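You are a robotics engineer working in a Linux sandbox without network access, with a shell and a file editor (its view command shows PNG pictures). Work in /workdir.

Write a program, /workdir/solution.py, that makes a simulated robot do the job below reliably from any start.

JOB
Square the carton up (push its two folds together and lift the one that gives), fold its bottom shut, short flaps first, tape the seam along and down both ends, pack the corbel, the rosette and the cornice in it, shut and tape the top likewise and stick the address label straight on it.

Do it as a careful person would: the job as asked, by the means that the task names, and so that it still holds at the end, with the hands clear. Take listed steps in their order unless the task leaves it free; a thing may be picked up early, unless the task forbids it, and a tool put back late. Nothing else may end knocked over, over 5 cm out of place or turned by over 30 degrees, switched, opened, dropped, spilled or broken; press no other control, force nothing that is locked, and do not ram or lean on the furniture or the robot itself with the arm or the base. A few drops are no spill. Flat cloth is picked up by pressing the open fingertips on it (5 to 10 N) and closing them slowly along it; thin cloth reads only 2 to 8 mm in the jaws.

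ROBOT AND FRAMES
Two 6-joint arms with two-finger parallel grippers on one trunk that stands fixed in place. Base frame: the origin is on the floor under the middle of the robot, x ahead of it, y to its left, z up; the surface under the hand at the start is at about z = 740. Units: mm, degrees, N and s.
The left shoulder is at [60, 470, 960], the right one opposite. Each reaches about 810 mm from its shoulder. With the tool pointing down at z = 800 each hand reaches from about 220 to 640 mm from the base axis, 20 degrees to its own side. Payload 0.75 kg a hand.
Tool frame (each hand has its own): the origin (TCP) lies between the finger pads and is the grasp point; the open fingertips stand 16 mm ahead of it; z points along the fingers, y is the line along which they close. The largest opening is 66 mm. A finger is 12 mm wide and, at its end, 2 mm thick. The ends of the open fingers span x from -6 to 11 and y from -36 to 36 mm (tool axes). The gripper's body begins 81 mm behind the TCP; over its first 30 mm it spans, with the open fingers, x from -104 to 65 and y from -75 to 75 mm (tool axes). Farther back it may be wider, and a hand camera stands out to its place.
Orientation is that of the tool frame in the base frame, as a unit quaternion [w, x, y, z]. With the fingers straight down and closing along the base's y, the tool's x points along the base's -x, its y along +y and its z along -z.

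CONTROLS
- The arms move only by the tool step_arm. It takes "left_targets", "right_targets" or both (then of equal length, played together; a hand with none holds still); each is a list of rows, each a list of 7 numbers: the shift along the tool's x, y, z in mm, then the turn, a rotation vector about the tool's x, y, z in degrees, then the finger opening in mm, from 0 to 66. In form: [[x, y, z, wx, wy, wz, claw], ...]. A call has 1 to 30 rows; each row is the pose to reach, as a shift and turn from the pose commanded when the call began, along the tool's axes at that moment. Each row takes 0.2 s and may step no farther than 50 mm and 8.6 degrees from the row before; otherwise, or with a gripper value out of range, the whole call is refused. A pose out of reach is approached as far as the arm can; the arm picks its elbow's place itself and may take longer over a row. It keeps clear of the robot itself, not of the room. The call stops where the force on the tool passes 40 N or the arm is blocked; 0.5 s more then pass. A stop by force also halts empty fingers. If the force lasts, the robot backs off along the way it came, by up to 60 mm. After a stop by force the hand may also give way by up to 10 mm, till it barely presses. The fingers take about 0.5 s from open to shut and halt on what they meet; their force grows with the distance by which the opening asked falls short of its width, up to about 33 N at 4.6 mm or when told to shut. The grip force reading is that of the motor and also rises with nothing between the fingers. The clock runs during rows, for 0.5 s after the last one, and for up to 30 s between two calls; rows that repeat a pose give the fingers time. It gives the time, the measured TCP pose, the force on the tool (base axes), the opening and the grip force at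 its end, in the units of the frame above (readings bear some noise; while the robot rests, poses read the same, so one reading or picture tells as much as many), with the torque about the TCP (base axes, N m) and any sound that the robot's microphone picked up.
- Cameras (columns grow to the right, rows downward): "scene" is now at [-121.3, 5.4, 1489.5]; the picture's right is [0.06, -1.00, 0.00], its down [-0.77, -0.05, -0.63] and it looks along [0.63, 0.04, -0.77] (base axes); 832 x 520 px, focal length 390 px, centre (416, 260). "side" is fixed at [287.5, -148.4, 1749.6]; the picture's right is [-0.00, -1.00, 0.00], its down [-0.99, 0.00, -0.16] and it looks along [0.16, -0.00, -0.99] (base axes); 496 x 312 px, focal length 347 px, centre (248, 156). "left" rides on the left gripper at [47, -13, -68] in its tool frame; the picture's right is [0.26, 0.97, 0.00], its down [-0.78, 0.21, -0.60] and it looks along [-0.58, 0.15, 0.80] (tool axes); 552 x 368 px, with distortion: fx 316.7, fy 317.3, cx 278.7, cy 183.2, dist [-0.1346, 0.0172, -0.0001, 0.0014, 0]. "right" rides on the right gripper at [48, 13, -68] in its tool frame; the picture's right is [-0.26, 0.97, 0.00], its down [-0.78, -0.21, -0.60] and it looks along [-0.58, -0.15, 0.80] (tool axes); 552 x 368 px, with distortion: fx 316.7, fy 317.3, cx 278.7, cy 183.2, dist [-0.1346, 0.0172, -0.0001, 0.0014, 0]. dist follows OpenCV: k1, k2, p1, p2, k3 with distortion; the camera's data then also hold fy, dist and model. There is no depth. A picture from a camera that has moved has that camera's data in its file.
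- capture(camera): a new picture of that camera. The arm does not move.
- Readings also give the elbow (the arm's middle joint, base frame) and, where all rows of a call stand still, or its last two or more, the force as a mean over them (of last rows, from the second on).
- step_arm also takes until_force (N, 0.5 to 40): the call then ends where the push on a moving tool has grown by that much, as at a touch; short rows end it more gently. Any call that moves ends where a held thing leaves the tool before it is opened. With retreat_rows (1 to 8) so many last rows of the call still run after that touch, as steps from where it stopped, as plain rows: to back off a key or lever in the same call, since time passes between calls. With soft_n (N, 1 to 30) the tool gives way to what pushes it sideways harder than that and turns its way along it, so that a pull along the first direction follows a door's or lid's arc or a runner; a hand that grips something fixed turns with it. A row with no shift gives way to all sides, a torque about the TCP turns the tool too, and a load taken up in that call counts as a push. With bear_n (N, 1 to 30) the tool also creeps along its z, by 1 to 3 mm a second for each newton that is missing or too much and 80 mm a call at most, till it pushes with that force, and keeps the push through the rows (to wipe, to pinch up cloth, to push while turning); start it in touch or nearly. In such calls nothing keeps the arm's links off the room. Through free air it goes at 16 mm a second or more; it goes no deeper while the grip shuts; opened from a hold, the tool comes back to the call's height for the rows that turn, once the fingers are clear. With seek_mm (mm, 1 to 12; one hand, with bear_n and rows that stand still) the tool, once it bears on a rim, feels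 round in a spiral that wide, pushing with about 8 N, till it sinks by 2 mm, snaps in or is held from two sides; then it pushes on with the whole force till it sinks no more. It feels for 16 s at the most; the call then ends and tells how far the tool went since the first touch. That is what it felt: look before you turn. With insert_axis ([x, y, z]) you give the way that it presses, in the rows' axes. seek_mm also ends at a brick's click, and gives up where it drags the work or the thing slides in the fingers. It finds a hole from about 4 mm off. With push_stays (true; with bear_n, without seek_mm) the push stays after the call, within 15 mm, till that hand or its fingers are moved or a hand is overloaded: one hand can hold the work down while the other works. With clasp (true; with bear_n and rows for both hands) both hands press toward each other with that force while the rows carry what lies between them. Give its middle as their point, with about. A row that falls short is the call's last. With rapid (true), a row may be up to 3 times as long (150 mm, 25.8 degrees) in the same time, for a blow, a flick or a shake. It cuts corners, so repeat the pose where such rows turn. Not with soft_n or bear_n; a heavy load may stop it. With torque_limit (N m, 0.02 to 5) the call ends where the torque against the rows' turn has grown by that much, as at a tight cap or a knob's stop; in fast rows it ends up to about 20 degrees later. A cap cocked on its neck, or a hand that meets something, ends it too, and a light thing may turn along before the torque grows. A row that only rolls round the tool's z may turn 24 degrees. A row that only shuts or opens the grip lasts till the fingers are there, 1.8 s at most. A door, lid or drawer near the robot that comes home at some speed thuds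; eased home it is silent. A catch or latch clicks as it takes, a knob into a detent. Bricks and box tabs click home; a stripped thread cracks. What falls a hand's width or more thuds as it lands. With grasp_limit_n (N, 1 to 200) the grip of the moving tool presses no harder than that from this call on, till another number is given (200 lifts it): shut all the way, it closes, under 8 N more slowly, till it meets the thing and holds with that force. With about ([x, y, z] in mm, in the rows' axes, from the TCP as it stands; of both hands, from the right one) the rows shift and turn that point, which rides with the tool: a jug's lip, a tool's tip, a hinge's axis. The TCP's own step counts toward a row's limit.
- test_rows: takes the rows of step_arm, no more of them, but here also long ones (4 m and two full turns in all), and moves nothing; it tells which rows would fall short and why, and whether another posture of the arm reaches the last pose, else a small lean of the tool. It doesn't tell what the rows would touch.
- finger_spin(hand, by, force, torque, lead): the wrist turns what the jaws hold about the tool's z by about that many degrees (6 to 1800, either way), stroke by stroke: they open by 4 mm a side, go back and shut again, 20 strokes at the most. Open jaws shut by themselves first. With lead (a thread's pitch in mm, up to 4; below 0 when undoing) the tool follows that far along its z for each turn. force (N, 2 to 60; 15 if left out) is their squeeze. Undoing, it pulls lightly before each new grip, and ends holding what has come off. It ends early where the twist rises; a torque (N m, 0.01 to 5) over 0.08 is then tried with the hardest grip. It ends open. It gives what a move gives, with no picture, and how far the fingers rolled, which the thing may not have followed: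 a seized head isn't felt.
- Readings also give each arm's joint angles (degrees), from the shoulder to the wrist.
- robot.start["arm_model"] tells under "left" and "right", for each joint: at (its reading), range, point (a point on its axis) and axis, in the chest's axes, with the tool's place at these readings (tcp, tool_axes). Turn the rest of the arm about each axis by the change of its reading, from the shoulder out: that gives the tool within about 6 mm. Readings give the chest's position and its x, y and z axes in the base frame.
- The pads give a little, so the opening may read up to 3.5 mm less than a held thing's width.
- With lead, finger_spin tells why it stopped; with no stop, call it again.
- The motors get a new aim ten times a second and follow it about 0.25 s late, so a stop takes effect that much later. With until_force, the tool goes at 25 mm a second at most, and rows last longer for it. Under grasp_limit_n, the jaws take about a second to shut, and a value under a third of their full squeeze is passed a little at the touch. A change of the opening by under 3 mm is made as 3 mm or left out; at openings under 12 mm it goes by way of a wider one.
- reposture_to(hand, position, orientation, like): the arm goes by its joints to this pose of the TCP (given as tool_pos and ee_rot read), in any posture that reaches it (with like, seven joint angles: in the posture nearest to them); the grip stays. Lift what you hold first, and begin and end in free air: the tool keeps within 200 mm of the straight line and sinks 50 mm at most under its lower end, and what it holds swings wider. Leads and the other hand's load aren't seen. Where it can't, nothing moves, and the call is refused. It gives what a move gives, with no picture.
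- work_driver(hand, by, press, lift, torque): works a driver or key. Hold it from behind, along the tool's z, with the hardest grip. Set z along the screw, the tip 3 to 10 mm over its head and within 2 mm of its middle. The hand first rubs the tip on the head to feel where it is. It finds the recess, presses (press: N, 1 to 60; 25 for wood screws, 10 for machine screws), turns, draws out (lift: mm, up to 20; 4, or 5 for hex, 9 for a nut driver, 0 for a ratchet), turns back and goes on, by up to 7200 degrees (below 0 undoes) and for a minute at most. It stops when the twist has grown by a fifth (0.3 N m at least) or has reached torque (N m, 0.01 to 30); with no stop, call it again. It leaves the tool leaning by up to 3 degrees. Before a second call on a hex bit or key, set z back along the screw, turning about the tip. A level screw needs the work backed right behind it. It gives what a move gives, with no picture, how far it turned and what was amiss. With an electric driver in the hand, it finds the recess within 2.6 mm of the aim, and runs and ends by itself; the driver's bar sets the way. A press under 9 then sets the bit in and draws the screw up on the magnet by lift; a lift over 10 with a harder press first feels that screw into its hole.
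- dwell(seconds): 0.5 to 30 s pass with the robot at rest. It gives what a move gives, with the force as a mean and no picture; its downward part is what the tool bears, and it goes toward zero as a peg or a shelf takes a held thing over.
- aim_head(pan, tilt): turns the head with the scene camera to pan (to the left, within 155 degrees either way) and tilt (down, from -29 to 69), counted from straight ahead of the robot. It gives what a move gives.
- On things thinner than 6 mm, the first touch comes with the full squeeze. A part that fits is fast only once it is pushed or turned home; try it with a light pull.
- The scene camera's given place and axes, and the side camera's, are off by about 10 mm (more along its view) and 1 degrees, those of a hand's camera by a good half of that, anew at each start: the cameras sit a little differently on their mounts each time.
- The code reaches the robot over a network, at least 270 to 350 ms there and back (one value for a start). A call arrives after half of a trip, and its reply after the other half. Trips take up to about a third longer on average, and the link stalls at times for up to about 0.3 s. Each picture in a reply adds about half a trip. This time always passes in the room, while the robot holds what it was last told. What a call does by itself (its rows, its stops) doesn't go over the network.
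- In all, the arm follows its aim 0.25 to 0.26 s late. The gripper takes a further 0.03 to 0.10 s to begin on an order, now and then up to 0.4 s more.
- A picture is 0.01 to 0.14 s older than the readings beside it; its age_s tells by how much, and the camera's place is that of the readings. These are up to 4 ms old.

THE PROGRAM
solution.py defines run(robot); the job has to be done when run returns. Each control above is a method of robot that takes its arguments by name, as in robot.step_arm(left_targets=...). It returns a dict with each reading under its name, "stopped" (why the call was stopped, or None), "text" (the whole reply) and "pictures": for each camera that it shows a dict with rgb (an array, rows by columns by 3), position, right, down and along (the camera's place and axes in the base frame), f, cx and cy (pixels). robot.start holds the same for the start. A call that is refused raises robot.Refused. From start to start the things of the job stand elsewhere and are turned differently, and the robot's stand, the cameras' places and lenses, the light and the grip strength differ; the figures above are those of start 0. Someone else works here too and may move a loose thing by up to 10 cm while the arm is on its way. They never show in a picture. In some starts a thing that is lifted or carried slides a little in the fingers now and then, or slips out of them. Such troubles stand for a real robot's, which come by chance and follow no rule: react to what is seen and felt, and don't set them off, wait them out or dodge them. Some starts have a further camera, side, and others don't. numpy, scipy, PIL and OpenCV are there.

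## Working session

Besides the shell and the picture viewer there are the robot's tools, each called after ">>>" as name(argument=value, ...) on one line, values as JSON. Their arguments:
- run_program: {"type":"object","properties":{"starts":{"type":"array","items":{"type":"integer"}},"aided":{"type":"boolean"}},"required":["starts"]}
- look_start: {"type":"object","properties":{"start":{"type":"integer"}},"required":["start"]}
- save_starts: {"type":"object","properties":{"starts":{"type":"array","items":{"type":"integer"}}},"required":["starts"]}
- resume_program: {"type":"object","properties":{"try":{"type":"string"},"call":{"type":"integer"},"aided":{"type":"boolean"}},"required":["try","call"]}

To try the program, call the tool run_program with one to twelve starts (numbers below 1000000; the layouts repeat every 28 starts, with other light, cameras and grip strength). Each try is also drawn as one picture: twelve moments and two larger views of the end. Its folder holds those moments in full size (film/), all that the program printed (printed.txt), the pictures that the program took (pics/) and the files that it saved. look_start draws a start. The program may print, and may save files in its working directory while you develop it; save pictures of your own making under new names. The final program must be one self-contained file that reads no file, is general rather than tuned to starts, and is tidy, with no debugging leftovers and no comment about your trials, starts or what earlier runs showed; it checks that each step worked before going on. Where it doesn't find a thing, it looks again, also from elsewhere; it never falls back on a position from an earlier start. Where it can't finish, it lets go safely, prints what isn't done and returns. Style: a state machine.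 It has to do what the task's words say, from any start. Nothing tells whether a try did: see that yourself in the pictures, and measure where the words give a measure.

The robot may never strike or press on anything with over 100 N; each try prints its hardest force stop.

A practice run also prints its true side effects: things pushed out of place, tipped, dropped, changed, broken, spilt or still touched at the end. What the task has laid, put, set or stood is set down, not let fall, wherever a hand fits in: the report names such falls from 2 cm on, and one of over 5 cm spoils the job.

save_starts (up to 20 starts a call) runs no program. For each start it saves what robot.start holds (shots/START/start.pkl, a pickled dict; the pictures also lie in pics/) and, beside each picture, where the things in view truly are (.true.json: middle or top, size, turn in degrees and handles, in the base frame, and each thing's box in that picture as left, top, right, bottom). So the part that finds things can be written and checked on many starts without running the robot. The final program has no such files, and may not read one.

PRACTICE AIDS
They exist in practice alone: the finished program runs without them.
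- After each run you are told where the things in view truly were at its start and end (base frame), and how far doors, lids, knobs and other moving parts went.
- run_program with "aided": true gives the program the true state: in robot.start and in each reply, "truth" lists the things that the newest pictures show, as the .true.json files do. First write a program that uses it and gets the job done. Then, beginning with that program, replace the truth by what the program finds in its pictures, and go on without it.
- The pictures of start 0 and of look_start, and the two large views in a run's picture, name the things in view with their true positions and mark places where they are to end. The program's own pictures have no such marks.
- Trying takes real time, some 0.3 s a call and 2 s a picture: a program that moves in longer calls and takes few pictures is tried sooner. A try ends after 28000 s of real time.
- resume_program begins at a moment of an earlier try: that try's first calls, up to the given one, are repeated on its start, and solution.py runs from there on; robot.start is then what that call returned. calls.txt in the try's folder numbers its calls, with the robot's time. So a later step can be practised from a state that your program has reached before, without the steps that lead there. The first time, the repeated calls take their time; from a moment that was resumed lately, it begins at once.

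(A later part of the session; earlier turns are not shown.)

```bash
cd /workdir; cat src/job3.py src/dev.py
```

```text
    # Packing

    def to_bench(self):
        self.rest("left")
        self.pinch_wall()
        self.swing_carton(self.bench(51), 0)
        self.let_go("right", self.rim().tip(5, -76.5, 110), 50)
        self.see_carton()
        return "pack"

    def pack(self):
        """Takes the next piece and sets it down in the carton, the hand leaning so that it fits between the flaps."""
        rig, right = self.rig, self.right
        if len(self.packed) == len(ITEMS):
            return "fold_top"
        name = list(ITEMS)[len(self.packed)]
        shift, lean, s, z, tilt = PACKING[name]
        grasp = self.choose_grasp(name, self.eyes.places[name], ["right"], (shift,), (lean,), lambda grasp: not grasp.tilt)
        if grasp is None:
            raise Trouble(f"the {name} is out of reach")
        if not self.take(name, grasp):
            return "pack"

        def stowing(height, short=0):
            return self.rim().tip(s - short, 46, z + height, 90, 26, 0, -tilt)
        self.ways.transit("right", stowing(190, 10), within=4)
        self.see_carton()
        rig.go(right=stowing(110, 10), speed=100, within=3)
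        rig.go(right=stowing(14, 10), speed=80, within=4)
        if right.opening < WIDTH[name] - 8:
            raise Trouble(f"the {name} slipped out")
        rig.move(right=stowing(10), speed=40)
        rig.touch("right", stowing(4), -1.5 * EZ, 9)
        right.cargo, right.load = np.zeros((0, 3)), 0.0
        self.let_go("right", [stowing(40, 4), stowing(180, 10)], WIDTH[name] + 11)
        self.packed.append(name)
        return "pack"

    # Shutting the top

    def hold_far_end(self):
        """Folds the far short flap in with the inner right finger, which then holds it while it pinches the wall."""
        rig, left, right = self.rig, self.left, self.right

        def folding(angle, radius, off):
            inward, z = swing(angle, radius, off)
            return self.rim().tip(111 - inward, -76.5, z)
        self.let_go("right", [self.rim().tip(5, -76.5, 95), folding(0, 95, 25)], 50)
        rig.go(right=folding(0, 52, 22), speed=80, within=3)
        for angles in ((0, 15, 30), (45, 60), (75, 90, 103)):
            c, s = cs(min(angles[-1], 90))
            left.push, right.push = self.rim().vector(4 * c, 0, 0), 4 * self.rim().vector(-c, 0, -s)
            rig.move(left.want, [folding(angle, 52 - angle / 12, 4) for angle in angles], speed=60)
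        rig.fingers("right", 0)

    def fold_top(self):
        self.pinch_wall()
        retreat = self.crease(0, 1)
        self.hold_far_end()
        self.let_go("left", retreat)
        self.see_carton((95, 98, 0, 0), (5, 3))
        return self.fold_long_flaps(-35)

    # Labelling

    def label_pinch(self, place, slope, back=0.0, up=0.0):
        """The tool's pose with the label's near end between the fingertips, which slope down along it."""
        askew, roll = self.label_grasp
        return place @ placed(0, 0, 0, 90) @ tip((-43 - back, 0, up), turn(EY, slope) @ aim(askew, 90, roll))

    def label_place(self):
        return self.rim().T @ placed(0, -32, 3, -90)

    def take_label(self):
        """Pinches the end of the label that stands out of the feeder and peels it off."""
        rig, right, eyes = self.rig, self.right, self.eyes
        solids = self.ways.obstacles(None, "label")

        def worth(choice):
            slope, *self.label_grasp = choice
            poses = [self.label_pinch(eyes.places["label"], slope, back, 0.3 * back) for back in (0, 25, 50)]
            easy = sum(at_ease(right, T) for T in poses + [self.label_pinch(self.label_place(), 26)])
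            return 30 * easy + min(self.ways.room("right", poses, 40, solids).min(), 22) - 0.3 * slope - 0.2 * abs(choice[1])
        slope, *self.label_grasp = max(itertools.product((20, 28, 36), (0, -8, -16, 12), (-90, 90)), key=worth)
        if not self.sight("right", "label", lambda place: self.label_pinch(place, slope, 50, 55)):
            return "take_label"
        rig.go(right=self.label_pinch(eyes.places["label"], slope, 32, 20), speed=80)
        eyes.look("right", "label")
        place = eyes.places["label"]
        rig.go(right=self.label_pinch(place, slope, 20, 9), speed=60, grips={"right": 36})
        rig.go(right=self.label_pinch(place, slope, 0, 3), speed=50)
        rig.fingers("right", 0)
        rig.move(right=[self.label_pinch(place, slope, back, up) for back, up in ((8, 18), (50, 80), (65, 115))], speed=50)
        right.cargo = vec(0, 0, 16) + 100 * (right.want[:3, 2] - 0.2 * EZ) @ right.want[:3, :3] + [38 * EX, -38 * EX]
        return "stick_label"

    def stick_label(self):
        """Lays the label down from its far end, holds it there to free the fingers, and dabs it on all over."""
        rig, left, right = self.rig, self.left, self.right

        def laying(angle, up=0.0):
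            c, s = cs(angle)
            return self.label_pinch(self.label_place(), 26, 100 * c - 100, 100 * s + up)
        self.see_carton()
        self.ways.transit("right", laying(38, 25), within=2)
        right.cargo = np.zeros((0, 3))
        rig.move(right=[laying(angle) for angle in (38, 30, 22, 14, 7, 4)], speed=40)
        rig.fingers("right", 14)
        for s, z in ((10, 0), (20, 0), (30, 60)):
            rig.move(right=shifted(right.want, self.rim().vector(-s, 0, z)), speed=50)
        self.rest()
        return "dab_label"

    def dab_label(self):
        """Presses the label on, row by row."""
        rig, right, eyes = self.rig, self.right, self.eyes
        eyes.expect("label", self.label_place(), lying(8, 5, 1.5))
        if "label" not in eyes.look("scene", "carton", "label"):
            raise Trouble("the label does not lie on the carton")
        label = Frame(eyes.places["label"] @ placed(0, 0, 0, 90))
        self.ways.transit("right", label.tip(45, 0, 30, 0, 10), grip=44, within=3)
        for s in (45, 22, 0, -22, -45):
            rig.go(right=label.tip(s, 0, 14, 0, 10), within=3)
            rig.press("right", label.tip(s, 0, 1, 0, 10), 8)
            right.push = np.zeros(3)
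            rig.move(right=label.tip(s, 0, 16, 0, 10), speed=80)
        self.rest()
        return "done"


import pickle, os, time, sys, glob, traceback
from PIL import Image, ImageDraw
np.set_printoptions(precision=1, suppress=True, linewidth=200)
_LOG = open('log.txt', 'w')
def say(*a):
    print(*a, file=_LOG, flush=True)
def ints(v): return '(' + ' '.join(str(int(round(x))) for x in v) + ')'

class Spy:
    """Counts calls and keeps the newest truth."""
    def __init__(self, robot, n=0):
        self.r, self.n, self.start, self.Refused = robot, n, robot.start, robot.Refused
        self.truth = {}
        self.note(robot.start)
    def note(self, rep):
        for t in rep.get('truth') or []:
            self.truth[t['name']] = dict(t, n=self.n)
    def __getattr__(self, name):
        def f(**kw):
            self.n += 1
            rep = getattr(self.r, name)(**kw)
            self.note(rep)
            if rep.get('stopped'): say('   STOP', self.n, [l[:95] for l in rep['text'].split('\n') if 'stopped' in l], where())
            for l in rep['text'].split('\n'):
                if 'sound' in l or 'heard' in l and 'rip' not in l or 'short' in l: say('   ', self.n, l[:200], where())
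            return rep
        return f
def where():
    return ' '.join(f'{f.name}:{f.lineno}' for f in traceback.extract_stack() if JOB0 < f.lineno < JOB1 and f.filename == HERE and f.name != 'step')
HERE = where.__code__.co_filename
_src = open(HERE).read().split('\n')
JOB0 = [i for i, l in enumerate(_src) if l.startswith('REST = ')][0]; JOB1 = [i for i, l in enumerate(_src) if l.startswith('import pickle, os')][0]

def carton_state(spy):
    t = spy.truth
    c = t.get('carton', {})
    s = f"c{ints(c.get('centre',[]))} y{c.get('yaw')} t{c.get('tilt')}{'' if c.get('n')==spy.n else '?'} "
    k = 'carton left wall'
    if k in t: s += f"L={t[k]['now']:.0f}{'' if t[k]['n']==spy.n else '?'} "
    for e in ('bottom', 'top'):
        s += e[0] + '['
        for w in ('left', 'right', 'front', 'back'):
            k = f'carton {w} {e} flap'
            s += (f"{t[k]['now']:.0f}{'' if t[k]['n']==spy.n else '?'} " if k in t else '- ')
        s = s[:-1] + '] '
    if 'address label' in t and LABELLOG: a=t['address label']; s=f"label{ints(a['centre'])} y{a['yaw']} t{a['tilt']} {a['foot_top_z']}{'' if a['n']==spy.n else '?'} "+s[:24]
    return s
LABELLOG=[]
def show(rig, tag, cams=('scene',)):
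    for c in cams: rig.look(c)
    say(f'#{rig.robot.n} {tag}:', carton_state(rig.robot), '|', *[f"{h[0]} e{ints(a.at[:3,3]-a.want[:3,3])} F{ints(a.force)}" for h, a in rig.arms.items()])

def true_place(spy, name, T, shape):
    t = spy.truth; key = {'gun': 'red tape gun', 'label': 'address label', 'address': 'address label'}.get(name, name)
    if key not in t: return None
    a = t[key]; old = '' if a['n'] == spy.n else '?'
    if name == 'carton':
        if shape is FLAT: return vec(*(vec(*a['centre'][:2]) + 75 * vec(*cs(a['yaw']))), 740), wrap(a['yaw'] + 90 - heading_of(T)), old
        b = t.get('carton back wall')
        if b is None: return None
        return (vec(*a['centre']) + b['centre']) / 2, wrap(a['yaw'] - heading_of(T), 180), old + ('' if b['n'] == spy.n else '?')
    if name == 'gun': G = gun_true(spy, T); return G[:3, 3], gap(G, T)[1], old
    return vec(*a['centre'][:2], a['foot_top_z'][0] + (key == 'address label')), wrap(a['yaw'] - heading_of(T), 90 if name == 'rosette' else 360), old

_fit, _spot, _glance = Eyes.fit, Eyes.spot, Eyes.glance
OV = {}
def fit_logged(self, name, *a):
    f = _fit(self, name, *a)
    if not a or f.quality > OV['fit'].quality + 0.05: OV['fit'] = f
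    return f
def spot_logged(self, name, *a, **k):
    before = self.places[name]; ok = _spot(self, name, *a, **k); f = OV['fit']; T = self.places[name]; spy = self.rig.robot
    tr = true_place(spy, name, T, self.shapes[name])
    if len(f.outline.local) > 5:
        say(f"  {spy.n} {self.source[0]} {name} {'ok' if ok else 'NO'} q{f.quality:.2f} n{f.count:.0f} at{ints(T[:3,3])} h{heading_of(T):.0f} tw{ints(f.twist)}" + (f" err{ints(T[:3,3]-tr[0])} {-tr[1]:.0f}{tr[2]}" if tr else '') + (' ' + carton_state(spy) if name == 'carton' and self.shapes[name] is not FLAT else ''))
        d = ImageDraw.Draw(OV['im']); o = f.outline
        o.place(T if ok else f.T); off, s, sh = f.view.edges(o, f.shape, 2)
        for p, k, e in zip(o.pixels + .5, s, off): d.rectangle([p[0]-.5, p[1]-.5, p[0]+.4, p[1]+.4], fill=((0, 255, 0) if ok else (255, 255, 0)) if k > .4 and abs(e) < 1.5 else (255, 0, 0))
        OV['im'].save(OV['name'], quality=90)
    return ok
def glance_logged(self, source):
    _glance(self, source)
    OV['im'] = Image.fromarray((255 * (self.view.camera.rgb / 255.) ** 0.7).astype(np.uint8)); OV['name'] = f'ov_{self.rig.robot.n:04d}_{source}.jpg'
    OV['im'].save(OV['name'], quality=90)
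    pickle.dump((plain(self, {}), self.view.camera.__dict__, self.view.free > 0, self.rig.robot.truth), open(f'eye_{self.rig.robot.n:04d}.pkl', 'wb'))
Eyes.fit, Eyes.spot, Eyes.glance = fit_logged, spot_logged, glance_logged

def plain(o, memo):
    for k, v in globals().items():
        if v is o and isinstance(o, (Shape, Solid)): return ('__global', k)
    if isinstance(o, dict): return {k: plain(v, memo) for k, v in o.items()}
    if isinstance(o, list): return [plain(v, memo) for v in o]
    if type(o).__name__ in ('Spy', 'View', 'Fake'): return None
    if type(o).__name__ in globals() and hasattr(o, '__dict__'):
        if id(o) in memo: return ('__ref', id(o))
        memo[id(o)] = 1
        return ('__obj', type(o).__name__, id(o), {k: plain(v, memo) for k, v in o.__dict__.items() if k != 'reply'})
    return o
def unplain(o, memo):
    if isinstance(o, dict): return {k: unplain(v, memo) for k, v in o.items()}
    if isinstance(o, list): return [unplain(v, memo) for v in o]
    if isinstance(o, tuple) and o and isinstance(o[0], str):
        if o[0] == '__global': return globals()[o[1]]
        if o[0] == '__ref': return memo[o[1]]
        if o[0] == '__obj':
            x = memo[o[2]] = object.__new__(globals()[o[1]]); x.__dict__.update(unplain(o[3], memo)); return x
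    return o
def mark(job, name=None):
    n = job.rig.robot.n
    pickle.dump((plain(job, {}), job.rig.robot.truth), open(f'mark_{n:04d}.pkl', 'wb'))
    say(f'== {n} t{job.rig.clock:.0f} {name or job.state}'); print('==', n, job.state, file=_TR, flush=True)
def resume(robot, spec=None):
    """Finds the mark that matches the moment at which the program is started."""
    st = robot.start; found = []
    for f in sorted(glob.glob(f'/workdir/runs/{spec or "*"}*/mark_0*.pkl'))[::-1]:
        p, truth = pickle.load(open(f, 'rb')); r = p[3]['rig'][3]
        if abs(r['clock'] - st['clock']) < 4 and all(np.abs(r[h][3]['reading'][:3, 3] - st[h + '_tool_pos']).max() < 1.0 for h in SIDE):
            found.append((abs(r['clock'] - st['clock']), -len(found), f, p, truth))
    _, _, f, p, truth = min(found, key=lambda x: (round(x[0], 1), -x[1]))
    job = unplain(p, {}); job.rig.robot = Spy(robot, int(f[-8:-4])); job.rig.robot.truth = {**truth, **job.rig.robot.truth}
    new = Job(Spy(robot))
    for a, b in ((job, new), (job.left, new.left), (job.right, new.right), (job.eyes, new.eyes), (job.ways, new.ways), (job.rig, new.rig)):
        for k, v in b.__dict__.items(): a.__dict__.setdefault(k, v)
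    job.rig.read(st); say('resumed', f); return job
def drive(robot, until=None, spec=None, most=80, state=None):
    job = resume(robot, spec) if robot.start['clock'] > 1 else Job(Spy(robot))
    JOBS[:] = [job]; job.state = state or job.state
    try:
        for _ in range(most):
            if job.state in (None, until) or not hasattr(job, job.state): break
            job.step(); job.rig.wait(0.5); mark(job)
    except Exception as e:
        for c in ('left', 'right', 'scene'): job.eyes.glance(c)
        say('  end', carton_state(job.rig.robot))
        say('TROUBLE', repr(e), ' '.join(f'{f.name}:{f.lineno}' for f in traceback.extract_tb(e.__traceback__)[2:]))
    say('bias', *[f'{h} {job.eyes.errors[h].round(1)}' for h in ('scene', 'left', 'right')], 'cpu', round(time.process_time()))
    return job
_take = Job.take
def take_logged(self, name, g):
    say('  take', name, g.hand, 'end', g.end, 'shift', g.shift, 'askew', g.askew, 'lean', g.lean, 'tilt', g.tilt); r = _take(self, name, g)
    say('  opening', self.rig.arms[g.hand].opening); return r
Job.take = take_logged
_touch = Rig.touch
def touch_logged(self, hand, T, push, *a, **k):
    r = _touch(self, hand, T, push, *a, **k); arm = self.arms[hand]
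    say('  touch', self.robot.n, hand, r, 'at-T', ints(arm.at[:3, 3] - T[:3, 3]), 'tip', ints(tip_of(arm.at)), 'bias', ints(arm.bias), 'F', ints(arm.force)); return r
Rig.touch = touch_logged
def gun_true(spy, guess):
    from scipy.optimize import least_squares
    t = spy.truth['red tape gun']; c = vec(*t['centre']); d = vec(*t['handles'][0]) - c
    def res(w):
        Rm = guess[:3, :3] @ from_rotvec(w); a = Rm[:, 0]
        return np.r_[Rm @ vec(-93.7, -17.7, 0) - d, 2 * (math.degrees(math.acos(np.clip(Rm[2, 2], -1, 1))) - t['tilt']),
                     2 * math.hypot(a[0], a[1]) * wrap(math.degrees(math.atan2(a[1], a[0])) - t['yaw']) * (abs(a[2]) < 0.9), 0.01 * w]
    return pose(c, guess[:3, :3] @ from_rotvec(least_squares(res, np.zeros(3)).x)) @ pose(vec(140.5, -49.5, 0))
TRACE = {}
JOBS = []
_TR = open('trace.txt', 'w')
_move, _fingers, _settle = Rig.move, Rig.fingers, Rig.settle
def traced(rig, hands, extra=''):
    names = [f.name for f in traceback.extract_stack()]
    if not JOBS: return
    cams = [c for k, c in TRACE.items() if k in names and not {'transit', 'touch', 'rest', 'settle'} & set(names)]
    job = JOBS[0]; F = inv(job.rim().T) if 'carton' in job.eyes.places and job.state not in ('survey', 'clear_table', 'lay_out', 'square_up', 'wedge', 'take_label') else np.eye(4)
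    sounds = ' '.join(l[6:].strip() for l in rig.reply.get('text', '').split('\n') if l.startswith('heard:'))
    for c in cams[0] if cams else (): rig.look(c)
    out = []
    for h in hands:
        a = rig.arms[h]; p = a.point if a.point.any() else 16 * EZ
        out.append(f"{h[0]} w{ints(apply(F, apply(a.want, p)))} e{ints(F[:3,:3] @ (apply(a.at, p) - apply(a.want, p)))} P{ints(F[:3,:3] @ a.push)} F{ints(F[:3,:3] @ a.force)} o{a.opening:.0f}")
    state = carton_state(rig.robot) if cams and cams[0] else ''
    if state and job.right.point.any() and 'red tape gun' in rig.robot.truth:
        R = job.right; G = gun_true(rig.robot, R.at @ inv(job.gun_hold)); k = F @ G; g = inv(G) @ R.at
        state = f"true{ints(k[:3,3])} psi{math.degrees(math.atan2(k[0,0],-k[2,0])):.0f} hold{ints(g[:3,3])}{ints(rotvec(g[:3,:3]@aim(180).T))} " + state[:22]
    print(rig.robot.n, ' '.join(where().split()[-2:]), extra, *out, sounds, state, file=_TR, flush=True)
def move_logged(self, left=None, right=None, *a, **k):
    r = _move(self, left, right, *a, **k); traced(self, [h for h, p in (('left', left), ('right', right)) if p is not None], 'STOP' if r else ''); return r
def fingers_logged(self, hand, *a, **k):
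    r = _fingers(self, hand, *a, **k); traced(self, [hand], f'op{r}'); return r
def settle_logged(self, *hands, **k):
    n = self.robot.n; _settle(self, *hands, **k)
    if self.robot.n > n: traced(self, hands, 'settled')
Rig.move, Rig.fingers, Rig.settle = move_logged, fingers_logged, settle_logged
```

```bash
cd /workdir; cat src/rig.py src/ways.py
```

```text
SAG = vec(0.0, 1.8, 1.2, 2.5, 1.8, 0.0)
FRICTION = vec(0.12, 0.55, 0.55, 0.25, 0.3, 0.2)
STIFFNESS = np.radians(vec(75.0, 130.0, 160.0, 30.0, 60.0, 20.0))


class Trouble(Exception):
    """A step did not work."""


class Arm:
    """One arm: where it is meant to be, what it was told, where it reads, and how its joints give."""

    def __init__(self, hand):
        self.hand = hand
        self.play, self.run, self.nudge = np.zeros(6), np.zeros(6), np.zeros(6)
        self.give = np.c_[SAG, FRICTION, np.zeros((6, 2))]
        self.doubt = np.array([np.diag([(0.3 * s) ** 2, (0.5 * f) ** 2, (0.4 * s) ** 2, 0.04])
                               for s, f in zip(SAG, FRICTION)])
        self.grip, self.load, self.push, self.point = 66.0, 0.0, np.zeros(3), np.zeros(3)
        self.bias, self.cargo = np.zeros(6), np.zeros((0, 3))
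        self.reading = self.at = self.told = self.want = self.q = self.q_want = None
        self.force = self.moment = self.opening = self.squeeze = None

    def read(self, reply):
        h = self.hand
        self.reading = pose(reply[h + "_tool_pos"], from_quat(reply[h + "_ee_rot"]))
        self.at = nudged(self.reading, self.bias)
        self.q = np.delete(np.array(reply[h + "_joint angles"], float), 2)
        q = inverse(h, self.reading, self.q)
        if q is not None and np.abs(q - self.q).max() < 1.0:
            self.q = q
        self.force, self.moment = np.array(reply[h + "_ft_force"]), np.array(reply[h + "_moment"])
        self.opening, self.squeeze = reply[h + "_opening"], reply[h + "_grasp_force"]

    def correct(self, bias):
        """Takes a new estimate of the twist from the read pose of the tool to its true one."""
        self.want, self.at, self.bias = nudged(self.as_read(self.want), bias), nudged(self.reading, bias), bias

    def as_read(self, T):
        return nudged(T, -self.bias)

    def rest_here(self, told=None):
        self.told, self.want, self.q_want = self.reading if told is None else told, self.at, self.q.copy()
        self.play[:] = self.run[:] = 0
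        self.keep_order()
        self.doubt[:, 3, 3] += (FRICTION + 0.1) ** 2

    def terms(self, q):
        lever = -jacobian(self.hand, q)[2]
        return np.c_[lever, -self.play, lever * self.load, np.ones(6)]

    def lead(self, q):
        """By how much each joint's command has to differ from its angle."""
        return self.push @ jacobian(self.hand, q, self.point)[:3] / STIFFNESS - (self.terms(q) * self.give).sum(1)

    def keep_order(self, change=0.0):
        q = inverse(self.hand, self.told, self.q_want)
        if q is not None:
            self.nudge = np.clip(q + change - self.q_want - self.lead(self.q_want), -3, 3)

    def check(self, path):
        q = self.q_want
        for T in path:
            q = inverse(self.hand, self.as_read(T), q)
            if margin(q) < 0:
                raise Trouble(f"the {self.hand} hand cannot reach {np.round(tip_of(T))}")

    def order(self, T):
        """The command that makes the soft joints come to rest at T."""
        q = inverse(self.hand, self.as_read(T), self.q_want)
        dq = q - self.q_want
        self.play = np.clip(self.play + dq / 0.2, -1, 1)
        self.run = np.where(dq * self.run >= 0, self.run + dq, dq)
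        self.nudge *= math.exp(-np.abs(dq[:3]).max() / 1.5 - np.abs(dq[3:]).max() / 4.0)
        self.want, self.q_want = T, q
        return forward(self.hand, q + self.lead(q) + self.nudge)[0]

    def learn(self):
        """After a move through free air: a Kalman step on each joint's sag and friction."""
        q = inverse(self.hand, self.told, self.q)
        if q is None:
            return
        for j, x in enumerate(self.terms(self.q_want)):
            if abs(self.run[j]) > 1.0:
                P = self.doubt[j]
                P[3, 3] += 0.01
                gain = P @ x / (x @ P @ x + (0.03 if j < 3 else 0.1))
                self.give[j] += gain * np.clip(self.q[j] - q[j] - x @ self.give[j], -1.5, 1.5)
                P -= np.outer(gain, x @ P)
        self.give[:, 1] = np.clip(self.give[:, 1], 0.3 * FRICTION, 2.5 * FRICTION)
        self.run[:] = 0
        self.keep_order()

    def trim(self):
        """Changes the command by the distance between the wanted and the read pose."""
        error = self.q_want - self.q
        error[np.abs(error) < 0.08] = 0
        play = np.where((error * self.play > 0.5 * np.abs(error)) | (error == 0), self.play, 0.7 * np.sign(error))
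        change = 0.9 * error + self.give[:, 1] * (play - self.play)
        self.play = play
        self.keep_order(change)


class Rig:
    """Moves both arms along paths of base-frame poses."""

    def __init__(self, robot):
        self.robot = robot
        self.left, self.right = Arm("left"), Arm("right")
        self.arms = {"left": self.left, "right": self.right}
        self.clock, self.reply, self.sounds = 0.0, None, []
        self.read(robot.start)
        for arm in self.arms.values():
            arm.rest_here()

    def read(self, reply):
        for arm in self.arms.values():
            arm.read(reply)
        self.clock, self.reply = reply["clock"], reply
        self.sounds += [word for line in reply.get("text", "").splitlines() if line.startswith("heard:")
                        for word in line[6:].replace(",", " ").split()]

    def other(self, hand):
        return self.right if hand == "left" else self.left

    def look(self, camera):
        return Camera(self.robot.capture(camera=camera)["pictures"][camera])

    def wait(self, seconds):
        self.read(self.robot.dwell(seconds=seconds))

    def move(self, left=None, right=None, speed=150.0, grips=None, hold=0, may_stop=False, **options):
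        """Runs through the poses given for each hand (lists of equal length). If it may stop, it tells why it did."""
        paths = {h: [p] if isinstance(p, np.ndarray) else list(p)
                 for h, p in (("left", left), ("right", right)) if p is not None}
        for h, g in (grips or {}).items():
            self.arms[h].grip = g
        step, twist = min(speed * 0.2, 36.0), min(max(speed * 0.045, 2.0), 6.0)
        rows = {h: [] for h in paths}
        for k in range(max(len(p) for p in paths.values())):
            legs = {h: (p[min(k, len(p)) - 1] if k else self.arms[h].want, p[min(k, len(p) - 1)])
                    for h, p in paths.items()}
            n = max(1, math.ceil(max(max(d / step, a / twist) for d, a in (gap(*leg) for leg in legs.values()))))
            for h, leg in legs.items():
                rows[h] += [blend(*leg, (i + 1) / n) for i in range(n)]
        for h in rows:
            self.arms[h].check(rows[h])
            rows[h] += rows[h][-1:] * hold
        count, hitches = len(next(iter(rows.values()))), 0
        while count:
            wants, done = {h: arm.want for h, arm in self.arms.items()}, math.ceil(count / math.ceil(count / 28))
            stop = self.send({h: r[:done] for h, r in rows.items()}, options)
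            if stop and self.harmless(stop) and hitches < 2 and not may_stop:
                done = int(np.argmin([sum(sum(gap(r[k], self.arms[h].at)) for h, r in rows.items()) for k in range(done)]))
                rows, hitches = {h: rows.get(h, [wants[h]] * count) for h in SIDE}, hitches + 1
            elif stop and may_stop:
                return stop
            elif stop:
                raise Trouble(f"a move was stopped ({stop.split(';')[0]})")
            rows, count = {h: r[done:] for h, r in rows.items()}, count - done
        return None

    def harmless(self, stop):
        """Whether a stop only tells of a row that fell short, or of a pinch that eased in a hand that carries nothing."""
        return stop == "out of reach" or "left the tool" in stop and not any(
            arm.load for h, arm in self.arms.items() if h + " hand" in stop)

    def send(self, rows, options):
        orders = {h: [self.arms[h].order(T) for T in r] for h, r in rows.items()}
        jumps = [gap(self.arms[h].told, o[0]) for h, o in orders.items()]
        extra = math.ceil(max(max(d / 48.0, a / 8.3) for d, a in jumps)) - 1
        targets = {}
        for h, o in orders.items():
            arm = self.arms[h]
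            o[:0] = [blend(arm.told, o[0], (i + 1) / (extra + 1)) for i in range(extra)]
            steps = [inv(arm.told) @ T for T in o]
            targets[h + "_targets"] = [[*D[:3, 3].tolist(), *rotvec(D[:3, :3]).tolist(), float(arm.grip)] for D in steps]
        self.read(self.robot.step_arm(**targets, **options))
        stop = self.reply["stopped"]
        for h, o in orders.items():
            arm = self.arms[h]
            if h + " hand out of reach" in self.reply["text"]:
                stop = stop or "out of reach"
                arm.rest_here(forward(h, arm.q + arm.lead(arm.q))[0])
            elif not self.reply["stopped"]:
                arm.told = o[-1]
            elif stop and "row's line" in self.reply["text"]:
                line = [blend(A, B, s) for A, B in zip([arm.told] + o, o) for s in np.linspace(0, 1, 6)]
                arm.rest_here(min(line, key=lambda T: np.dot(gap(T, arm.reading), (1.0, 0.5))))
            else:
                arm.rest_here()
        if stop and "now the measured one" in self.reply["text"]:
            for arm in self.arms.values():
                arm.rest_here()
        return stop

    def settle(self, *hands, within=1.5, rounds=3):
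        """Trims the commands till the hands read where they are meant to be."""
        for _ in range(rounds):
            off = [h for h in hands if np.dot(gap(self.arms[h].at, self.arms[h].want), (1.0, 1.0)) > within + 0.5]
            if not off:
                return
            for h in off:
                self.arms[h].trim()
            self.send({h: [self.arms[h].want] * 2 for h in off}, {})

    def go(self, left=None, right=None, within=1.5, **options):
        """A move through free air that ends where it is meant to."""
        self.move(left, right, **options)
        hands = [h for h, p in (("left", left), ("right", right)) if p is not None]
        for h in hands:
            self.arms[h].learn()
        self.settle(*hands, within=within)

    def touch(self, hand, T, push, reach=12.0):
        """Goes to T and on along the push till the tool stops following; then it bears there with that push."""
        arm, way = self.arms[hand], unit(push)
        arm.push = np.asarray(push, float)
        for beyond in np.arange(0.0, reach + 0.1, 3.0):
            if self.move(**{hand: shifted(T, beyond * way)}, speed=40, hold=1, may_stop=True):
                return True
            lag = (arm.want[:3, 3] - arm.at[:3, 3]) @ way
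            if lag > 1.5:
                play = arm.play.copy()
                arm.order(shifted(arm.want, -lag * way))
                arm.play = play
                self.move(**{hand: arm.want}, may_stop=True)
                return True
        return False

    def press(self, hand, T, force):
        """Feels for the surface under the fingertips at about T, and bears down on it."""
        arm = self.arms[hand]
        self.touch(hand, T, -6 * EZ)
        for push in (force, 0.75 * force, 0.5 * force):
            arm.push = -push * EZ
            if not self.move(**{hand: arm.want}, hold=1, may_stop=True):
                return

    def drag(self, paths, force):
        """Bears down at the first pose of each hand's path and slides along the rest, following the surface."""
        for hand, path in paths.items():
            self.press(hand, path[0], force)
        for k in range(0, len(path) - 1, 4):
            legs = {h: [raised(T, self.arms[h].at[2, 3] - p[k][2, 3]) for T in p[k + 1:k + 5]] for h, p in paths.items()}
            for h, leg in legs.items():
                self.arms[h].push = force * (0.3 * unit((leg[-1] - paths[h][k])[:3, 3] * (1, 1, 0) + 1e-6) - EZ)
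            if self.move(**legs, speed=50, may_stop=True):
                break
        for hand in paths:
            self.arms[hand].push = np.zeros(3)

    def fingers(self, hand, opening, **options):
        self.arms[hand].grip = opening
        self.read(self.robot.step_arm(**{hand + "_targets": [[0.0] * 6 + [float(opening)]] * 2}, **options))
        stop, wants = self.reply["stopped"], (self.left.want, self.right.want)
        if stop and "now the measured one" in self.reply["text"]:
            for arm in self.arms.values():
                arm.rest_here()
            if self.harmless(stop):
                self.move(*wants, hold=1)
        return self.arms[hand].opening


def by_joints(arm, start, end):
    """The path on which the joints turn evenly from one posture to another."""
    n = math.ceil(np.abs((end - start) * vec(2, 2, 1.5, 1, 1, 1)).max() / 5.01 + 1e-6)
    return [nudged(forward(arm.hand, start + (end - start) * s)[0], arm.bias) for s in np.linspace(0, 1, n + 1)[1:]]


def around(hand, A, B):
    """The two level paths round the shoulder on which the tool turns about the vertical, and little else."""
    S, M = shoulder(hand), B[:3, :3] @ A[:3, :3].T
    yaw = math.degrees(math.atan2(M[1, 0] - M[0, 1], M[0, 0] + M[1, 1]))
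    rest = rotvec(turn(EZ, -yaw) @ M)
    ends = [vec(np.hypot(*(T[:2, 3] - S[:2])), bearing(hand, T[:3, 3]), T[2, 3]) for T in (A, B)]
    for yaw in (yaw, yaw - math.copysign(360, yaw)):
        path, steps = [], max(gap(A, B)[0] / 28, abs(yaw) / 5.8, np.linalg.norm(rest) / 5.8, 1)
        for u in np.linspace(0, 1, math.ceil(steps) + 1)[1:]:
            r, a, z = ends[0] * (1 - u) + ends[1] * u
            path.append(pose(vec(*(S[:2] + r * vec(*cs(a))), z), turn(EZ, yaw * u) @ from_rotvec(rest * u) @ A[:3, :3]))
        yield path


def stretch(arm, T):
    """How far the wrist is from the shoulder."""
    T = arm.as_read(T)
    return np.linalg.norm(T[:3, 3] - HAND * T[:3, 2] - shoulder(arm.hand))


def at_ease(arm, T, spare=6.0):
    """Whether the arm reaches T with its wrist bent down and with so many degrees to spare."""
    if stretch(arm, T) > 602 - 2 * spare:
        return False
    q = posture(arm.hand, arm.as_read(T))
    return margin(q) > spare and q[4] > 10 + 1.3 * spare


def easiest(arm, point):
    """The fingertips at a point, leaning away from the shoulder no more than the arm's length asks."""
    for lean in range(12, 50):
        T = tip(point, aim(bearing(arm.hand, point), lean))
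        if stretch(arm, T) < 575 + 0.3 * lean:
            return T
    raise Trouble(f"the {arm.hand} hand cannot reach {np.round(point)}")


def lifted(arm, T, height):
    """A pose raised, and drawn toward the shoulder where the arm would else be too short."""
    T = raised(T, height)
    wrist = T[:3, 3] - HAND * T[:3, 2] - shoulder(arm.hand)
    over = math.hypot(*wrist[:2]) - math.sqrt(max(580 ** 2 - wrist[2] ** 2, 1))
    return shifted(T, -max(over, 0) * unit(wrist * (1, 1, 0))) if height > 0 else T


class Ways:
    """Takes a hand through free air, round the room, the things that the eyes know of and the other arm."""

    def __init__(self, rig, eyes):
        self.rig, self.eyes, self.edge, self.back = rig, eyes, 190.0, 655.0

    def obstacles(self, hand, but=None):
        room = [block((self.edge, 1100), (-800, 1100), (500, TABLE)), block((-200, -90), (-70, 70), (800, 1600)),
                block((self.back, 1100), (-320, 1100), (TABLE, TABLE + 340)), block((-200, 1100), (-900, -700), (0, 2000)),
                block((self.edge + 90, 1100), (270, 1100), (TABLE, TABLE + 70))]
        return room + self.eyes.blockers(but) + (arm_solids(self.rig.other(hand), 0.0) if hand else [])

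    def room(self, hand, poses, opening, solids, fingers=True):
        """The distance of the hand and what it holds from the solids at each pose."""
        points = np.vstack([BODY, fingers_at(opening), self.rig.arms[hand].cargo]) if fingers else BODY
        return clearance(np.array([apply(T, points) for T in poses]), solids)

    def routes(self, arm, T, end):
        """Paths from where the arm is to the posture end at T, the low ones first."""
        hand, heights = arm.hand, [tip_of(P)[2] for P in (arm.want, T)]
        level = max(heights) - np.array(heights)
        uneven = sorted(itertools.product((0, 60, 130), repeat=2), key=sum)
        for lifts in [level, level + 45, uneven[0], level + 90, level + 150, level + 220] + uneven[1:]:
            A, B = (lifted(arm, P, lift) for P, lift in zip((arm.want, T), lifts))
            up, down = dense([arm.want, A], 28), dense([T, B], 28)
            (m0, rise), (m1, fall) = (follow(hand, map(arm.as_read, p), q) for p, q in ((up, arm.q_want), (down, end)))
            if min(m0, m1) > 0:
                for path in around(hand, A, B):
                    least, angles = follow(hand, map(arm.as_read, path), rise[-1])
                    if least > 2 and np.abs(angles[-1] - fall[-1]).max() < 1:
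                        yield up + path + down[-2::-1] + [T]
                yield up + by_joints(arm, rise[-1], fall[-1]) + down[-2::-1] + [T]

    def transit(self, hand, T, grip=None, speed=170.0, within=1.5):
        """Goes to T on the lowest way that is free."""
        arm = self.rig.arms[hand]
        self.eyes.relax(hand)
        opening, solids, end = max(arm.opening, grip or 0), self.obstacles(hand), posture(hand, arm.as_read(T))
        if margin(end) < 0:
            raise Trouble(f"the {hand} hand cannot reach {np.round(tip_of(T))}")
        best, way = -np.inf, None
        for path in self.routes(arm, T, end):
            path = [arm.want] + path
            room = self.room(hand, path, opening, solids)
            run = np.cumsum([0] + [np.dot(gap(A, B), (1, 2)) for A, B in zip(path, path[1:])])
            spare = (room - np.minimum(32, np.minimum(room[0] + 0.15 * run, room[-1] + 0.15 * (run[-1] - run)))).min()
            if spare > best + 3:
                best, way = spare, path[1:]
            if best > -8:
                break
        if best < -26:
            raise Trouble(f"there is no free way for the {hand} hand")
        grip = arm.grip if grip is None else grip
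        self.rig.go(**{hand: way}, speed=speed, within=within, grips={hand: max(grip, arm.grip)})
        arm.grip = grip
```

```bash
cd /workdir; cat src/eyes.py src/shapes.py
```

```text
# How each thing's colour differs from the table's: mean and spread of brightness, red over green, green over blue.
TINTS = {"carton": [((0.35, 0.22, 0.38), (0.5, 0.12, 0.17))], "corbel": [((0.85, -0.05, 0.0), (0.3, 0.13, 0.16))],
         "rosette": [((0.6, 0.24, 0.04), (0.35, 0.09, 0.13))], "cornice": [((0.3, 0.2, 0.72), (0.55, 0.13, 0.2))],
         "gun": [((-0.35, 1.0, 0.23), (0.6, 0.25, 0.2)), ((-0.05, 0.46, 0.95), (0.6, 0.15, 0.25))],
         "label": [((0.85, 0.03, 0.08), (0.35, 0.15, 0.16))]}
# Each thing's shape, the headings at which its plan is tried, and the turns that the plan does not tell apart.
SOUGHT = {"carton": (FLAT, range(-45, 50, 5), (0,)), "gun": (GUN, range(0, 360, 10), (0,)),
          "cornice": (CORNICE, range(0, 180, 12), (0, 180)), "rosette": (ROSETTE, range(0, 90, 15), (0,)),
          "corbel": (CORBEL, range(0, 180, 12), (0, 180)), "label": (LABEL, range(-135, -40, 10), (0,))}


def lever(d):
    """Turns a twist about one point into the same motion about a point that lies d from it."""
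    A = np.eye(6)
    A[:3, 3:] = np.radians(np.cross(np.eye(3), d)).T
    return A


def along(R):
    return np.kron(np.eye(2), R)


def lying(shift, angle, height=0.7):
    """The covariance of a thing that lies level."""
    return np.diag(vec(shift, shift, height, 0.3, 0.3, angle) ** 2)


class Chart:
    """A level of the work area as a view shows it from above, in colours that count from the table's."""

    STEP = 4.0

    def __init__(self, view, z, blockers):
        self.xs, self.ys = np.arange(-40.0, 800.0, self.STEP), np.arange(-720.0, 300.0, self.STEP)
        self.points = np.stack([*np.meshgrid(self.xs, self.ys, indexing="ij"), np.full((len(self.xs), len(self.ys)), z)], -1)
        camera, eye = view.camera, view.camera.T[:3, 3]
        rays = self.points.reshape(-1, 3) - eye
        clear = (nearest(blockers, eye, rays) > 1) & (rays @ camera.T[:3, 2] > 0.5 * np.linalg.norm(rays, axis=1))
        self.seen = (camera.sample(self.points, view.free) > 0.5) & clear.reshape(self.points.shape[:2])
        tints = camera.sample(self.points, view.log) @ np.float32([[1 / 3, 1, 0], [1 / 3, -1, 1], [1 / 3, 0, -1]])
        x, y = self.points[..., 0], self.points[..., 1]
        table = tints[self.seen & (x > 300) & (x < 660) & (y > -250)]
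        table = table if len(table) > 50 else tints.reshape(-1, 3)
        usual = np.median(table[table[:, 2] <= np.percentile(table[:, 2], 40)], axis=0)
        for _ in range(4):
            usual = np.average(table, 0, np.exp(-0.5 * (((table - usual) / (0.4, 0.08, 0.1)) ** 2).sum(1)) + 1e-12)
        self.tints = tints - usual

    def likeness(self, name):
        return np.max([np.exp(-0.3 * (((self.tints - m) / s) ** 2).sum(-1)) for m, s in TINTS[name]], axis=0)

    def near_edge(self):
        """Where the table begins: a step in brightness all along it, or else under the robot's deck."""
        seen = self.seen[6:] & self.seen[:-6] & (self.ys > -600)
        step = self.tints[6:, :, 0] - self.tints[:-6, :, 0]
        rise = [np.percentile(s[k], 35) if k.sum() > 40 and x < 420 else 0.0 for x, s, k in zip(self.xs[3:], step, seen)]
        return self.xs[3 + np.argmax(np.convolve(rise, np.ones(5), "same"))] if max(rise) > 0.35 else 190.0

    def places(self, name, plans, count=5):
        """Where, and under which of its headings, a plan covers the thing's colour best, with none of it around."""
        like, headings, scores = np.float32((self.likeness(name) - 0.3) * self.seen), list(plans), []
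        for patches in plans.values():
            half = int(np.abs(np.vstack(patches)[:, :2]).max() / self.STEP) + 7
            plan = np.zeros((2 * half + 1,) * 2, np.uint8)
            for corners in patches:
                cv2.fillConvexPoly(plan, cv2.convexHull(np.int32(np.rint(corners[:, 1::-1] / self.STEP)) + half), 1)
            ring = cv2.dilate(plan, np.ones((11, 11), np.uint8)) - cv2.dilate(plan, np.ones((3, 3), np.uint8))
            inside, around_it = [cv2.filter2D(image, -1, np.float32(k / k.sum()), borderType=cv2.BORDER_CONSTANT)
                                 for image, k in ((like, plan), (np.maximum(like, 0), ring))]
            scores.append(inside - 0.8 * around_it)
        best, turned = np.max(scores, axis=0), np.argmax(scores, axis=0)
        for _ in range(count):
            i, j = np.unravel_index(np.argmax(best), best.shape)
            if best[i, j] > 0.03:
                yield self.xs[i], self.ys[j], headings[turned[i, j]], float(best[i, j])
            best[max(i - 10, 0):i + 11, max(j - 10, 0):j + 11] = -1


class Eyes:
    """One Kalman filter for where the things are and for how far the cameras and hands are off."""

    SLOTS = ("scene", "left", "right", "glance", "carton", "corbel", "rosette", "cornice", "gun", "label")

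    def __init__(self, rig):
        self.rig, self.places, self.shapes, self.mounts, self.view = rig, {}, {}, {}, None
        self.slot = {name: slice(6 * i, 6 * i + 6) for i, name in enumerate(self.SLOTS)}
        self.errors = {name: np.zeros(6) for name in self.SLOTS[:4]}
        self.P = np.eye(6 * len(self.SLOTS))
        self.reset("scene", np.diag(vec(9, 9, 14, 1.0, 1.0, 1.0) ** 2))
        for hand in SIDE:
            self.reset(hand, np.diag(vec(3, 3, 3.5, 3, 3, 3) ** 2))

    def reset(self, name, covariance):
        k = self.slot[name]
        self.P[k], self.P[:, k] = 0, 0
        self.P[k, k] = covariance

    def expect(self, name, T, covariance, shape=None):
        self.places[name], self.shapes[name] = T, shape or self.shapes[name]
        self.reset(name, covariance)

    def loosen(self, name, covariance):
        self.P[self.slot[name], self.slot[name]] += covariance

    def forget(self, name):
        self.places.pop(name, None)

    def relax(self, hand):
        """Drops the part of a hand's correction that holds only near its last look."""
        self.rig.arms[hand].correct(self.errors[hand])

    def calibrate(self, hand, camera):
        """Finds where a hand's camera sits from how it sees the open fingers."""
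        arm = self.rig.arms[hand]
        camera.T = inv(arm.reading) @ camera.T
        eye = pose(camera.T[:3, 3])
        fingers = Shape([s.moved(inv(eye)) for s in finger_solids(arm.opening)], DARK, 0.0)
        fit = Fit(View(camera), fingers, eye, np.diag(vec(5, 4, 6, 0.4, 0.4, 0.4) ** 2))
        self.mounts[hand] = eye @ inv(fit.T) @ camera.T
        return fit.quality > 0.7

    def glance(self, source):
        """Takes a picture and masks the robot in it."""
        camera, arms = self.rig.look(source), self.rig.arms
        hiding = [s for hand, arm in arms.items() if hand != source for s in arm_solids(arm)]
        self.source, self.errors["glance"] = source, np.zeros(6)
        self.reset("glance", np.diag((vec(3, 3, 2.5, 0.6, 0.6, 0.5) * (1.0 if source in arms else 0.2)) ** 2))
        if source in arms:
            self.relax(source)
            camera.T = arms[source].at @ self.mounts[source]
            hiding += [s.moved(arms[source].at) for s in finger_solids(arms[source].opening, 1.5, 85.0)]
        self.mounted = camera.T
        self.place_camera(camera)
        self.view = View(camera, hiding)

    def place_camera(self, camera):
        error = self.errors[self.source] + self.errors["glance"]
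        if self.source in SIDE:
            arm = self.rig.arms[self.source]
            arm.correct(error)
            camera.T = arm.at @ self.mounts[self.source]
        else:
            camera.T = self.mounted @ nudged(np.eye(4), error)

    def sensitivity(self, name):
        """How the twist by which a thing appears off depends on each error."""
        H, p = np.zeros((6, len(self.P))), self.places[name][:3, 3]
        if self.source in SIDE:
            A = lever(p - self.rig.arms[self.source].at[:3, 3])
        else:
            A = lever(p - self.view.camera.T[:3, 3]) @ along(self.view.camera.T[:3, :3])
        H[:, self.slot[name]], H[:, self.slot[self.source]], H[:, self.slot["glance"]] = np.eye(6), -A, -A
        return H

    def blockers(self, but=None):
        others = {name: T for name, T in self.places.items() if name != but}
        fixed = [ROBOT_DECK] + [FEEDER.moved(T) for name, T in others.items() if name == "label"]
        return fixed + [s for name, T in others.items() for s in self.shapes[name].at(T)]

    def fit(self, name, draws=3000):
        H = self.sensitivity(name)
        spread = H @ self.P @ H.T + np.diag(vec(1, 1, 1, 0.3, 0.3, 0.5) ** 2)
        return Fit(self.view, self.shapes[name], self.places[name], spread, self.blockers(name), draws)

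    def take(self, name, fit):
        H, noise = self.sensitivity(name), np.diag(vec(0.8, 0.8, 0.8, 0.4, 0.4, 0.5) ** 2)
        gain = self.P @ H.T @ np.linalg.inv(np.eye(6) + fit.known @ (H @ self.P @ H.T + noise))
        change = gain @ (fit.known + np.linalg.inv(fit.spread)) @ fit.twist
        self.P -= gain @ fit.known @ H @ self.P
        self.P = (self.P + self.P.T) / 2
        for key in self.errors:
            self.errors[key] = self.errors[key] + change[self.slot[key]]
        for key in self.places:
            self.places[key] = nudged(self.places[key], change[self.slot[key]])
        self.place_camera(self.view.camera)

    def spot(self, name, quality=0.48, widely=True):
        """Whether the last picture shows a thing about where it is expected; its place is then refined."""
        fit, sure = self.fit(name), self.P.copy()
        if widely and fit.quality < 0.7 and fit.count > 5:
            self.loosen(name, lying(9, 4, 1.5))
            wide = self.fit(name, 5000)
            if wide.quality > max(fit.quality + 0.05, quality) and wide.count > fit.count:
                fit = wide
            else:
                self.P = sure
        found = fit.quality > quality and fit.count > 14
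        if found:
            self.take(name, fit)
        return found

    def look(self, source, *names):
        self.glance(source)
        return [name for name in names if name in self.places and self.spot(name)]

    def align(self, hand, name):
        """Corrects a hand's place by a thing whose own place is known, if its camera shows enough of it."""
        self.glance(hand)
        return self.spot(name, 0.5, False)

    def search(self, name, foot):
        """Looks for a thing all over the last picture, with its origin at the height foot."""
        shape, headings, turns = SOUGHT[name]
        self.forget(name)
        top = foot + 0.75 * max(s.corners[:, 2].max() for s in shape.solids)
        blockers, fits = self.blockers(), []
        plans = {heading: [s.corners for s in shape.at(placed(0, 0, 0, heading))] for heading in headings}
        for x, y, heading, score in Chart(self.view, top, blockers).places(name, plans):
            for extra in turns:
                fit = Fit(self.view, shape, placed(x, y, foot, heading + extra), lying(7, 7, 8), blockers, 1000)
                fits.append((fit.score + score, fit))
            if max(f.quality for _, f in fits) > 0.7:
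                break
        if fits:
            fit = max(fits, key=lambda f: f[0])[1]
            eye, p = self.view.camera.T[:3, 3], fit.T[:3, 3]
            p = eye + (p - eye) * (foot - eye[2]) / (p[2] - eye[2])
            self.expect(name, placed(*p, heading_of(fit.T)), lying(8, 5), shape)
            if self.spot(name, 0.7 if name == "label" else 0.62):
                return True
        self.forget(name)
        return False

    def recognise(self, name, options):
        """Looks all over the last picture for a thing in each of these poses and shapes; returns the one that fits best."""
        eye, blockers, fits = self.view.camera.T[:3, 3], self.blockers(name), []
        for k, (T, shape) in enumerate(options):
            middle, guesses = T[:3, 3], [T]
            turned = {angle: nudged(T, vec(0, 0, 0, 0, 0, angle)) for angle in range(-80, 91, 10)}
            plans = {angle: [eye - middle + (s.corners - eye) * (middle - eye)[2] / (s.corners - eye)[:, 2:] for s in shape.at(P)]
                     for angle, P in turned.items()}
            for x, y, angle, _ in Chart(self.view, middle[2], blockers).places(name, plans, 2):
                guesses.append(pose(vec(x, y, middle[2]), turned[angle][:3, :3]))
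            for guess in guesses:
                fit = Fit(self.view, shape, guess, lying(13, 6), blockers)
                fits.append((Fit(self.view, shape, fit.T, lying(5, 3, 3), blockers, 1000), k))
        fit, k = max(fits, key=lambda f: f[0].score)
        if fit.quality < 0.5 or fit.count < 50:
            return None
        T = options[k][0]
        angle = rotvec(fit.T[:3, :3] @ T[:3, :3].T)[2]
        self.expect(name, nudged(T, vec(*(fit.T - T)[:2, 3], 0, 0, 0, angle)), lying(6, 3), options[k][1])
        self.spot(name)
        return k


WARM, PALE, PINK, DARK = (1.0, 0.0, -0.8), (0.5, 0.3, 0.2), (1.2, -0.6, -0.3), (-0.33, -0.34, -0.33)


def finger_solids(opening, grow=0.0, length=70.0):
    def ring(side, d):
        x0, x1 = -1.75 - 0.354 * d - grow, 7.78 + 0.203 * d + grow
        inner, outer = opening / 2 - 1.09 + 0.096 * d - grow, opening / 2 + 0.4 + 0.43 * d + grow
        return [(x, side * y, 16.0 - d) for x, y in ((x0, inner), (x1, inner), (x1, outer), (x0, outer))]
    return [Solid(ring(side, -grow), ring(side, length)) for side in (-1, 1)]


def extruded(profile, y):
    return Solid(*[[(x, side, z) for x, z in profile] for side in y])


CORBEL = Shape([block((-42.5, -34), (-24, 24), (0, 50)),
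                extruded([(-34, 0), (-5, 0), (-5, 37), (-17, 46.5), (-26, 46), (-34, 42)], (-21, 21)),
                extruded([(-5, 0), (10, 0), (10, 28), (-5, 37)], (-21, 21)),
                extruded([(10, 0), (42.5, 0), (42.5, 19), (30, 24), (10, 28)], (-21, 21))], PALE, doubt=0.6)
CORNICE = Shape([block((-55, 55), (-22, 22), (0, 18.5)), block((-54.5, 54.5), (5, 22), (18.5, 34))]
                + [block((x - 6.5, x + 6.5), (-14.5, 5), (18.5, 29)) for x in range(-42, 43, 21)], WARM)
ROSETTE = Shape([block((-26, 26), (-26, 26), (0, 21))], PINK)
FLAT = Shape([block((-48, 48), (-30, 181.5), (0, 3)), block((-124, 124), (-27, 177), (0, 3)),
              block((-120, 120), (-177, -33), (0, 3)), block((-44, 44), (30, 181.5), (6, 9)),
              block((-120, 120), (33, 178), (6, 9)), block((-48, 48), (-180.5, 30), (7.5, 10.5)),
              block((-124, 124), (-177, 28), (7.5, 10.5))], WARM, 0.3)
LABEL = Shape([block((-38, 38), (-57, 57), (-0.3, 0))], PALE, 0.0)
FEEDER = block((-62, 62), (-36, 88), (-75, -2))
HANDLE = [(24, -16), (38, -16), (42, -12), (42, 12), (38, 16), (24, 16), (20, 12), (20, -12)]
GUN = Shape([drum(-104.5, 58, 54, (-24, 24), 24), Solid(*[[(x, y, z) for y, z in HANDLE] for x in (-296, -164)]),
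             drum(0, 0, 12, (-24, 24), 10)], (1.0, -0.4, -0.6), 0.4, 0.3)
ITEMS = {"corbel": CORBEL, "rosette": ROSETTE, "cornice": CORNICE}
ROBOT_DECK = block((-130, 190), (-700, 700), (790, DECK - 1))
UPRIGHT, SHUT = (0, 0, 0, 0), (90, 90, 90, 90)


def carton(upper, lower, skew=0.0):
    """The opened carton about its middle. For each end, the angles of its flaps at -s, +s, +n and -n."""
    solids = []
    for k, (heading, out, wide, high) in enumerate(((180, 105, 75, 44), (0, 105, 75, 44), (90, 75, 105, 48), (-90, 75, 105, 48))):
        wall = pose(out * vec(*cs(heading), 0), turn(EZ, heading))
        solids.append(block((-1.5, 1.5), (-wide - 1.5, wide + 1.5), (-high, high)).moved(wall))
        for end, angle in ((1, upper[k]), (-1, lower[k])):
            flap = block((-1.5, 1.5), (3 - wide, wide - 3), (0, 76 * end))
            solids.append(flap.moved(wall @ pose(end * high * EZ, turn(EY, -end * angle))))
    shear = np.eye(4)
    shear[:2, 1] = cs(skew)[::-1]
    return Shape([s.moved(shear) for s in solids], WARM, 0.5, 0.3)


def arm_solids(arm, grow=7.0):
    joints = forward(arm.hand, arm.q)[1]
    boxes = (((-22, 22), (-75, 75), (-135, -81)), ((-105, 0), (-25, 25), (-149, -98)),
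             ((0, 65), (-28, 28), (-100, -59)), ((-35, 35), (-38, 38), (-233, -135)))
    hand = [block(*[(a - grow, b + grow) for a, b in box]) for box in boxes] + finger_solids(arm.opening, 0.6 * grow, 95.0)
    return [rod(joints[0] - 130 * EZ, joints[0], 63 + grow), rod(joints[0], joints[2], 68 + grow),
            rod(joints[2], joints[3], 48 + grow)] + [s.moved(arm.at) for s in hand]
```

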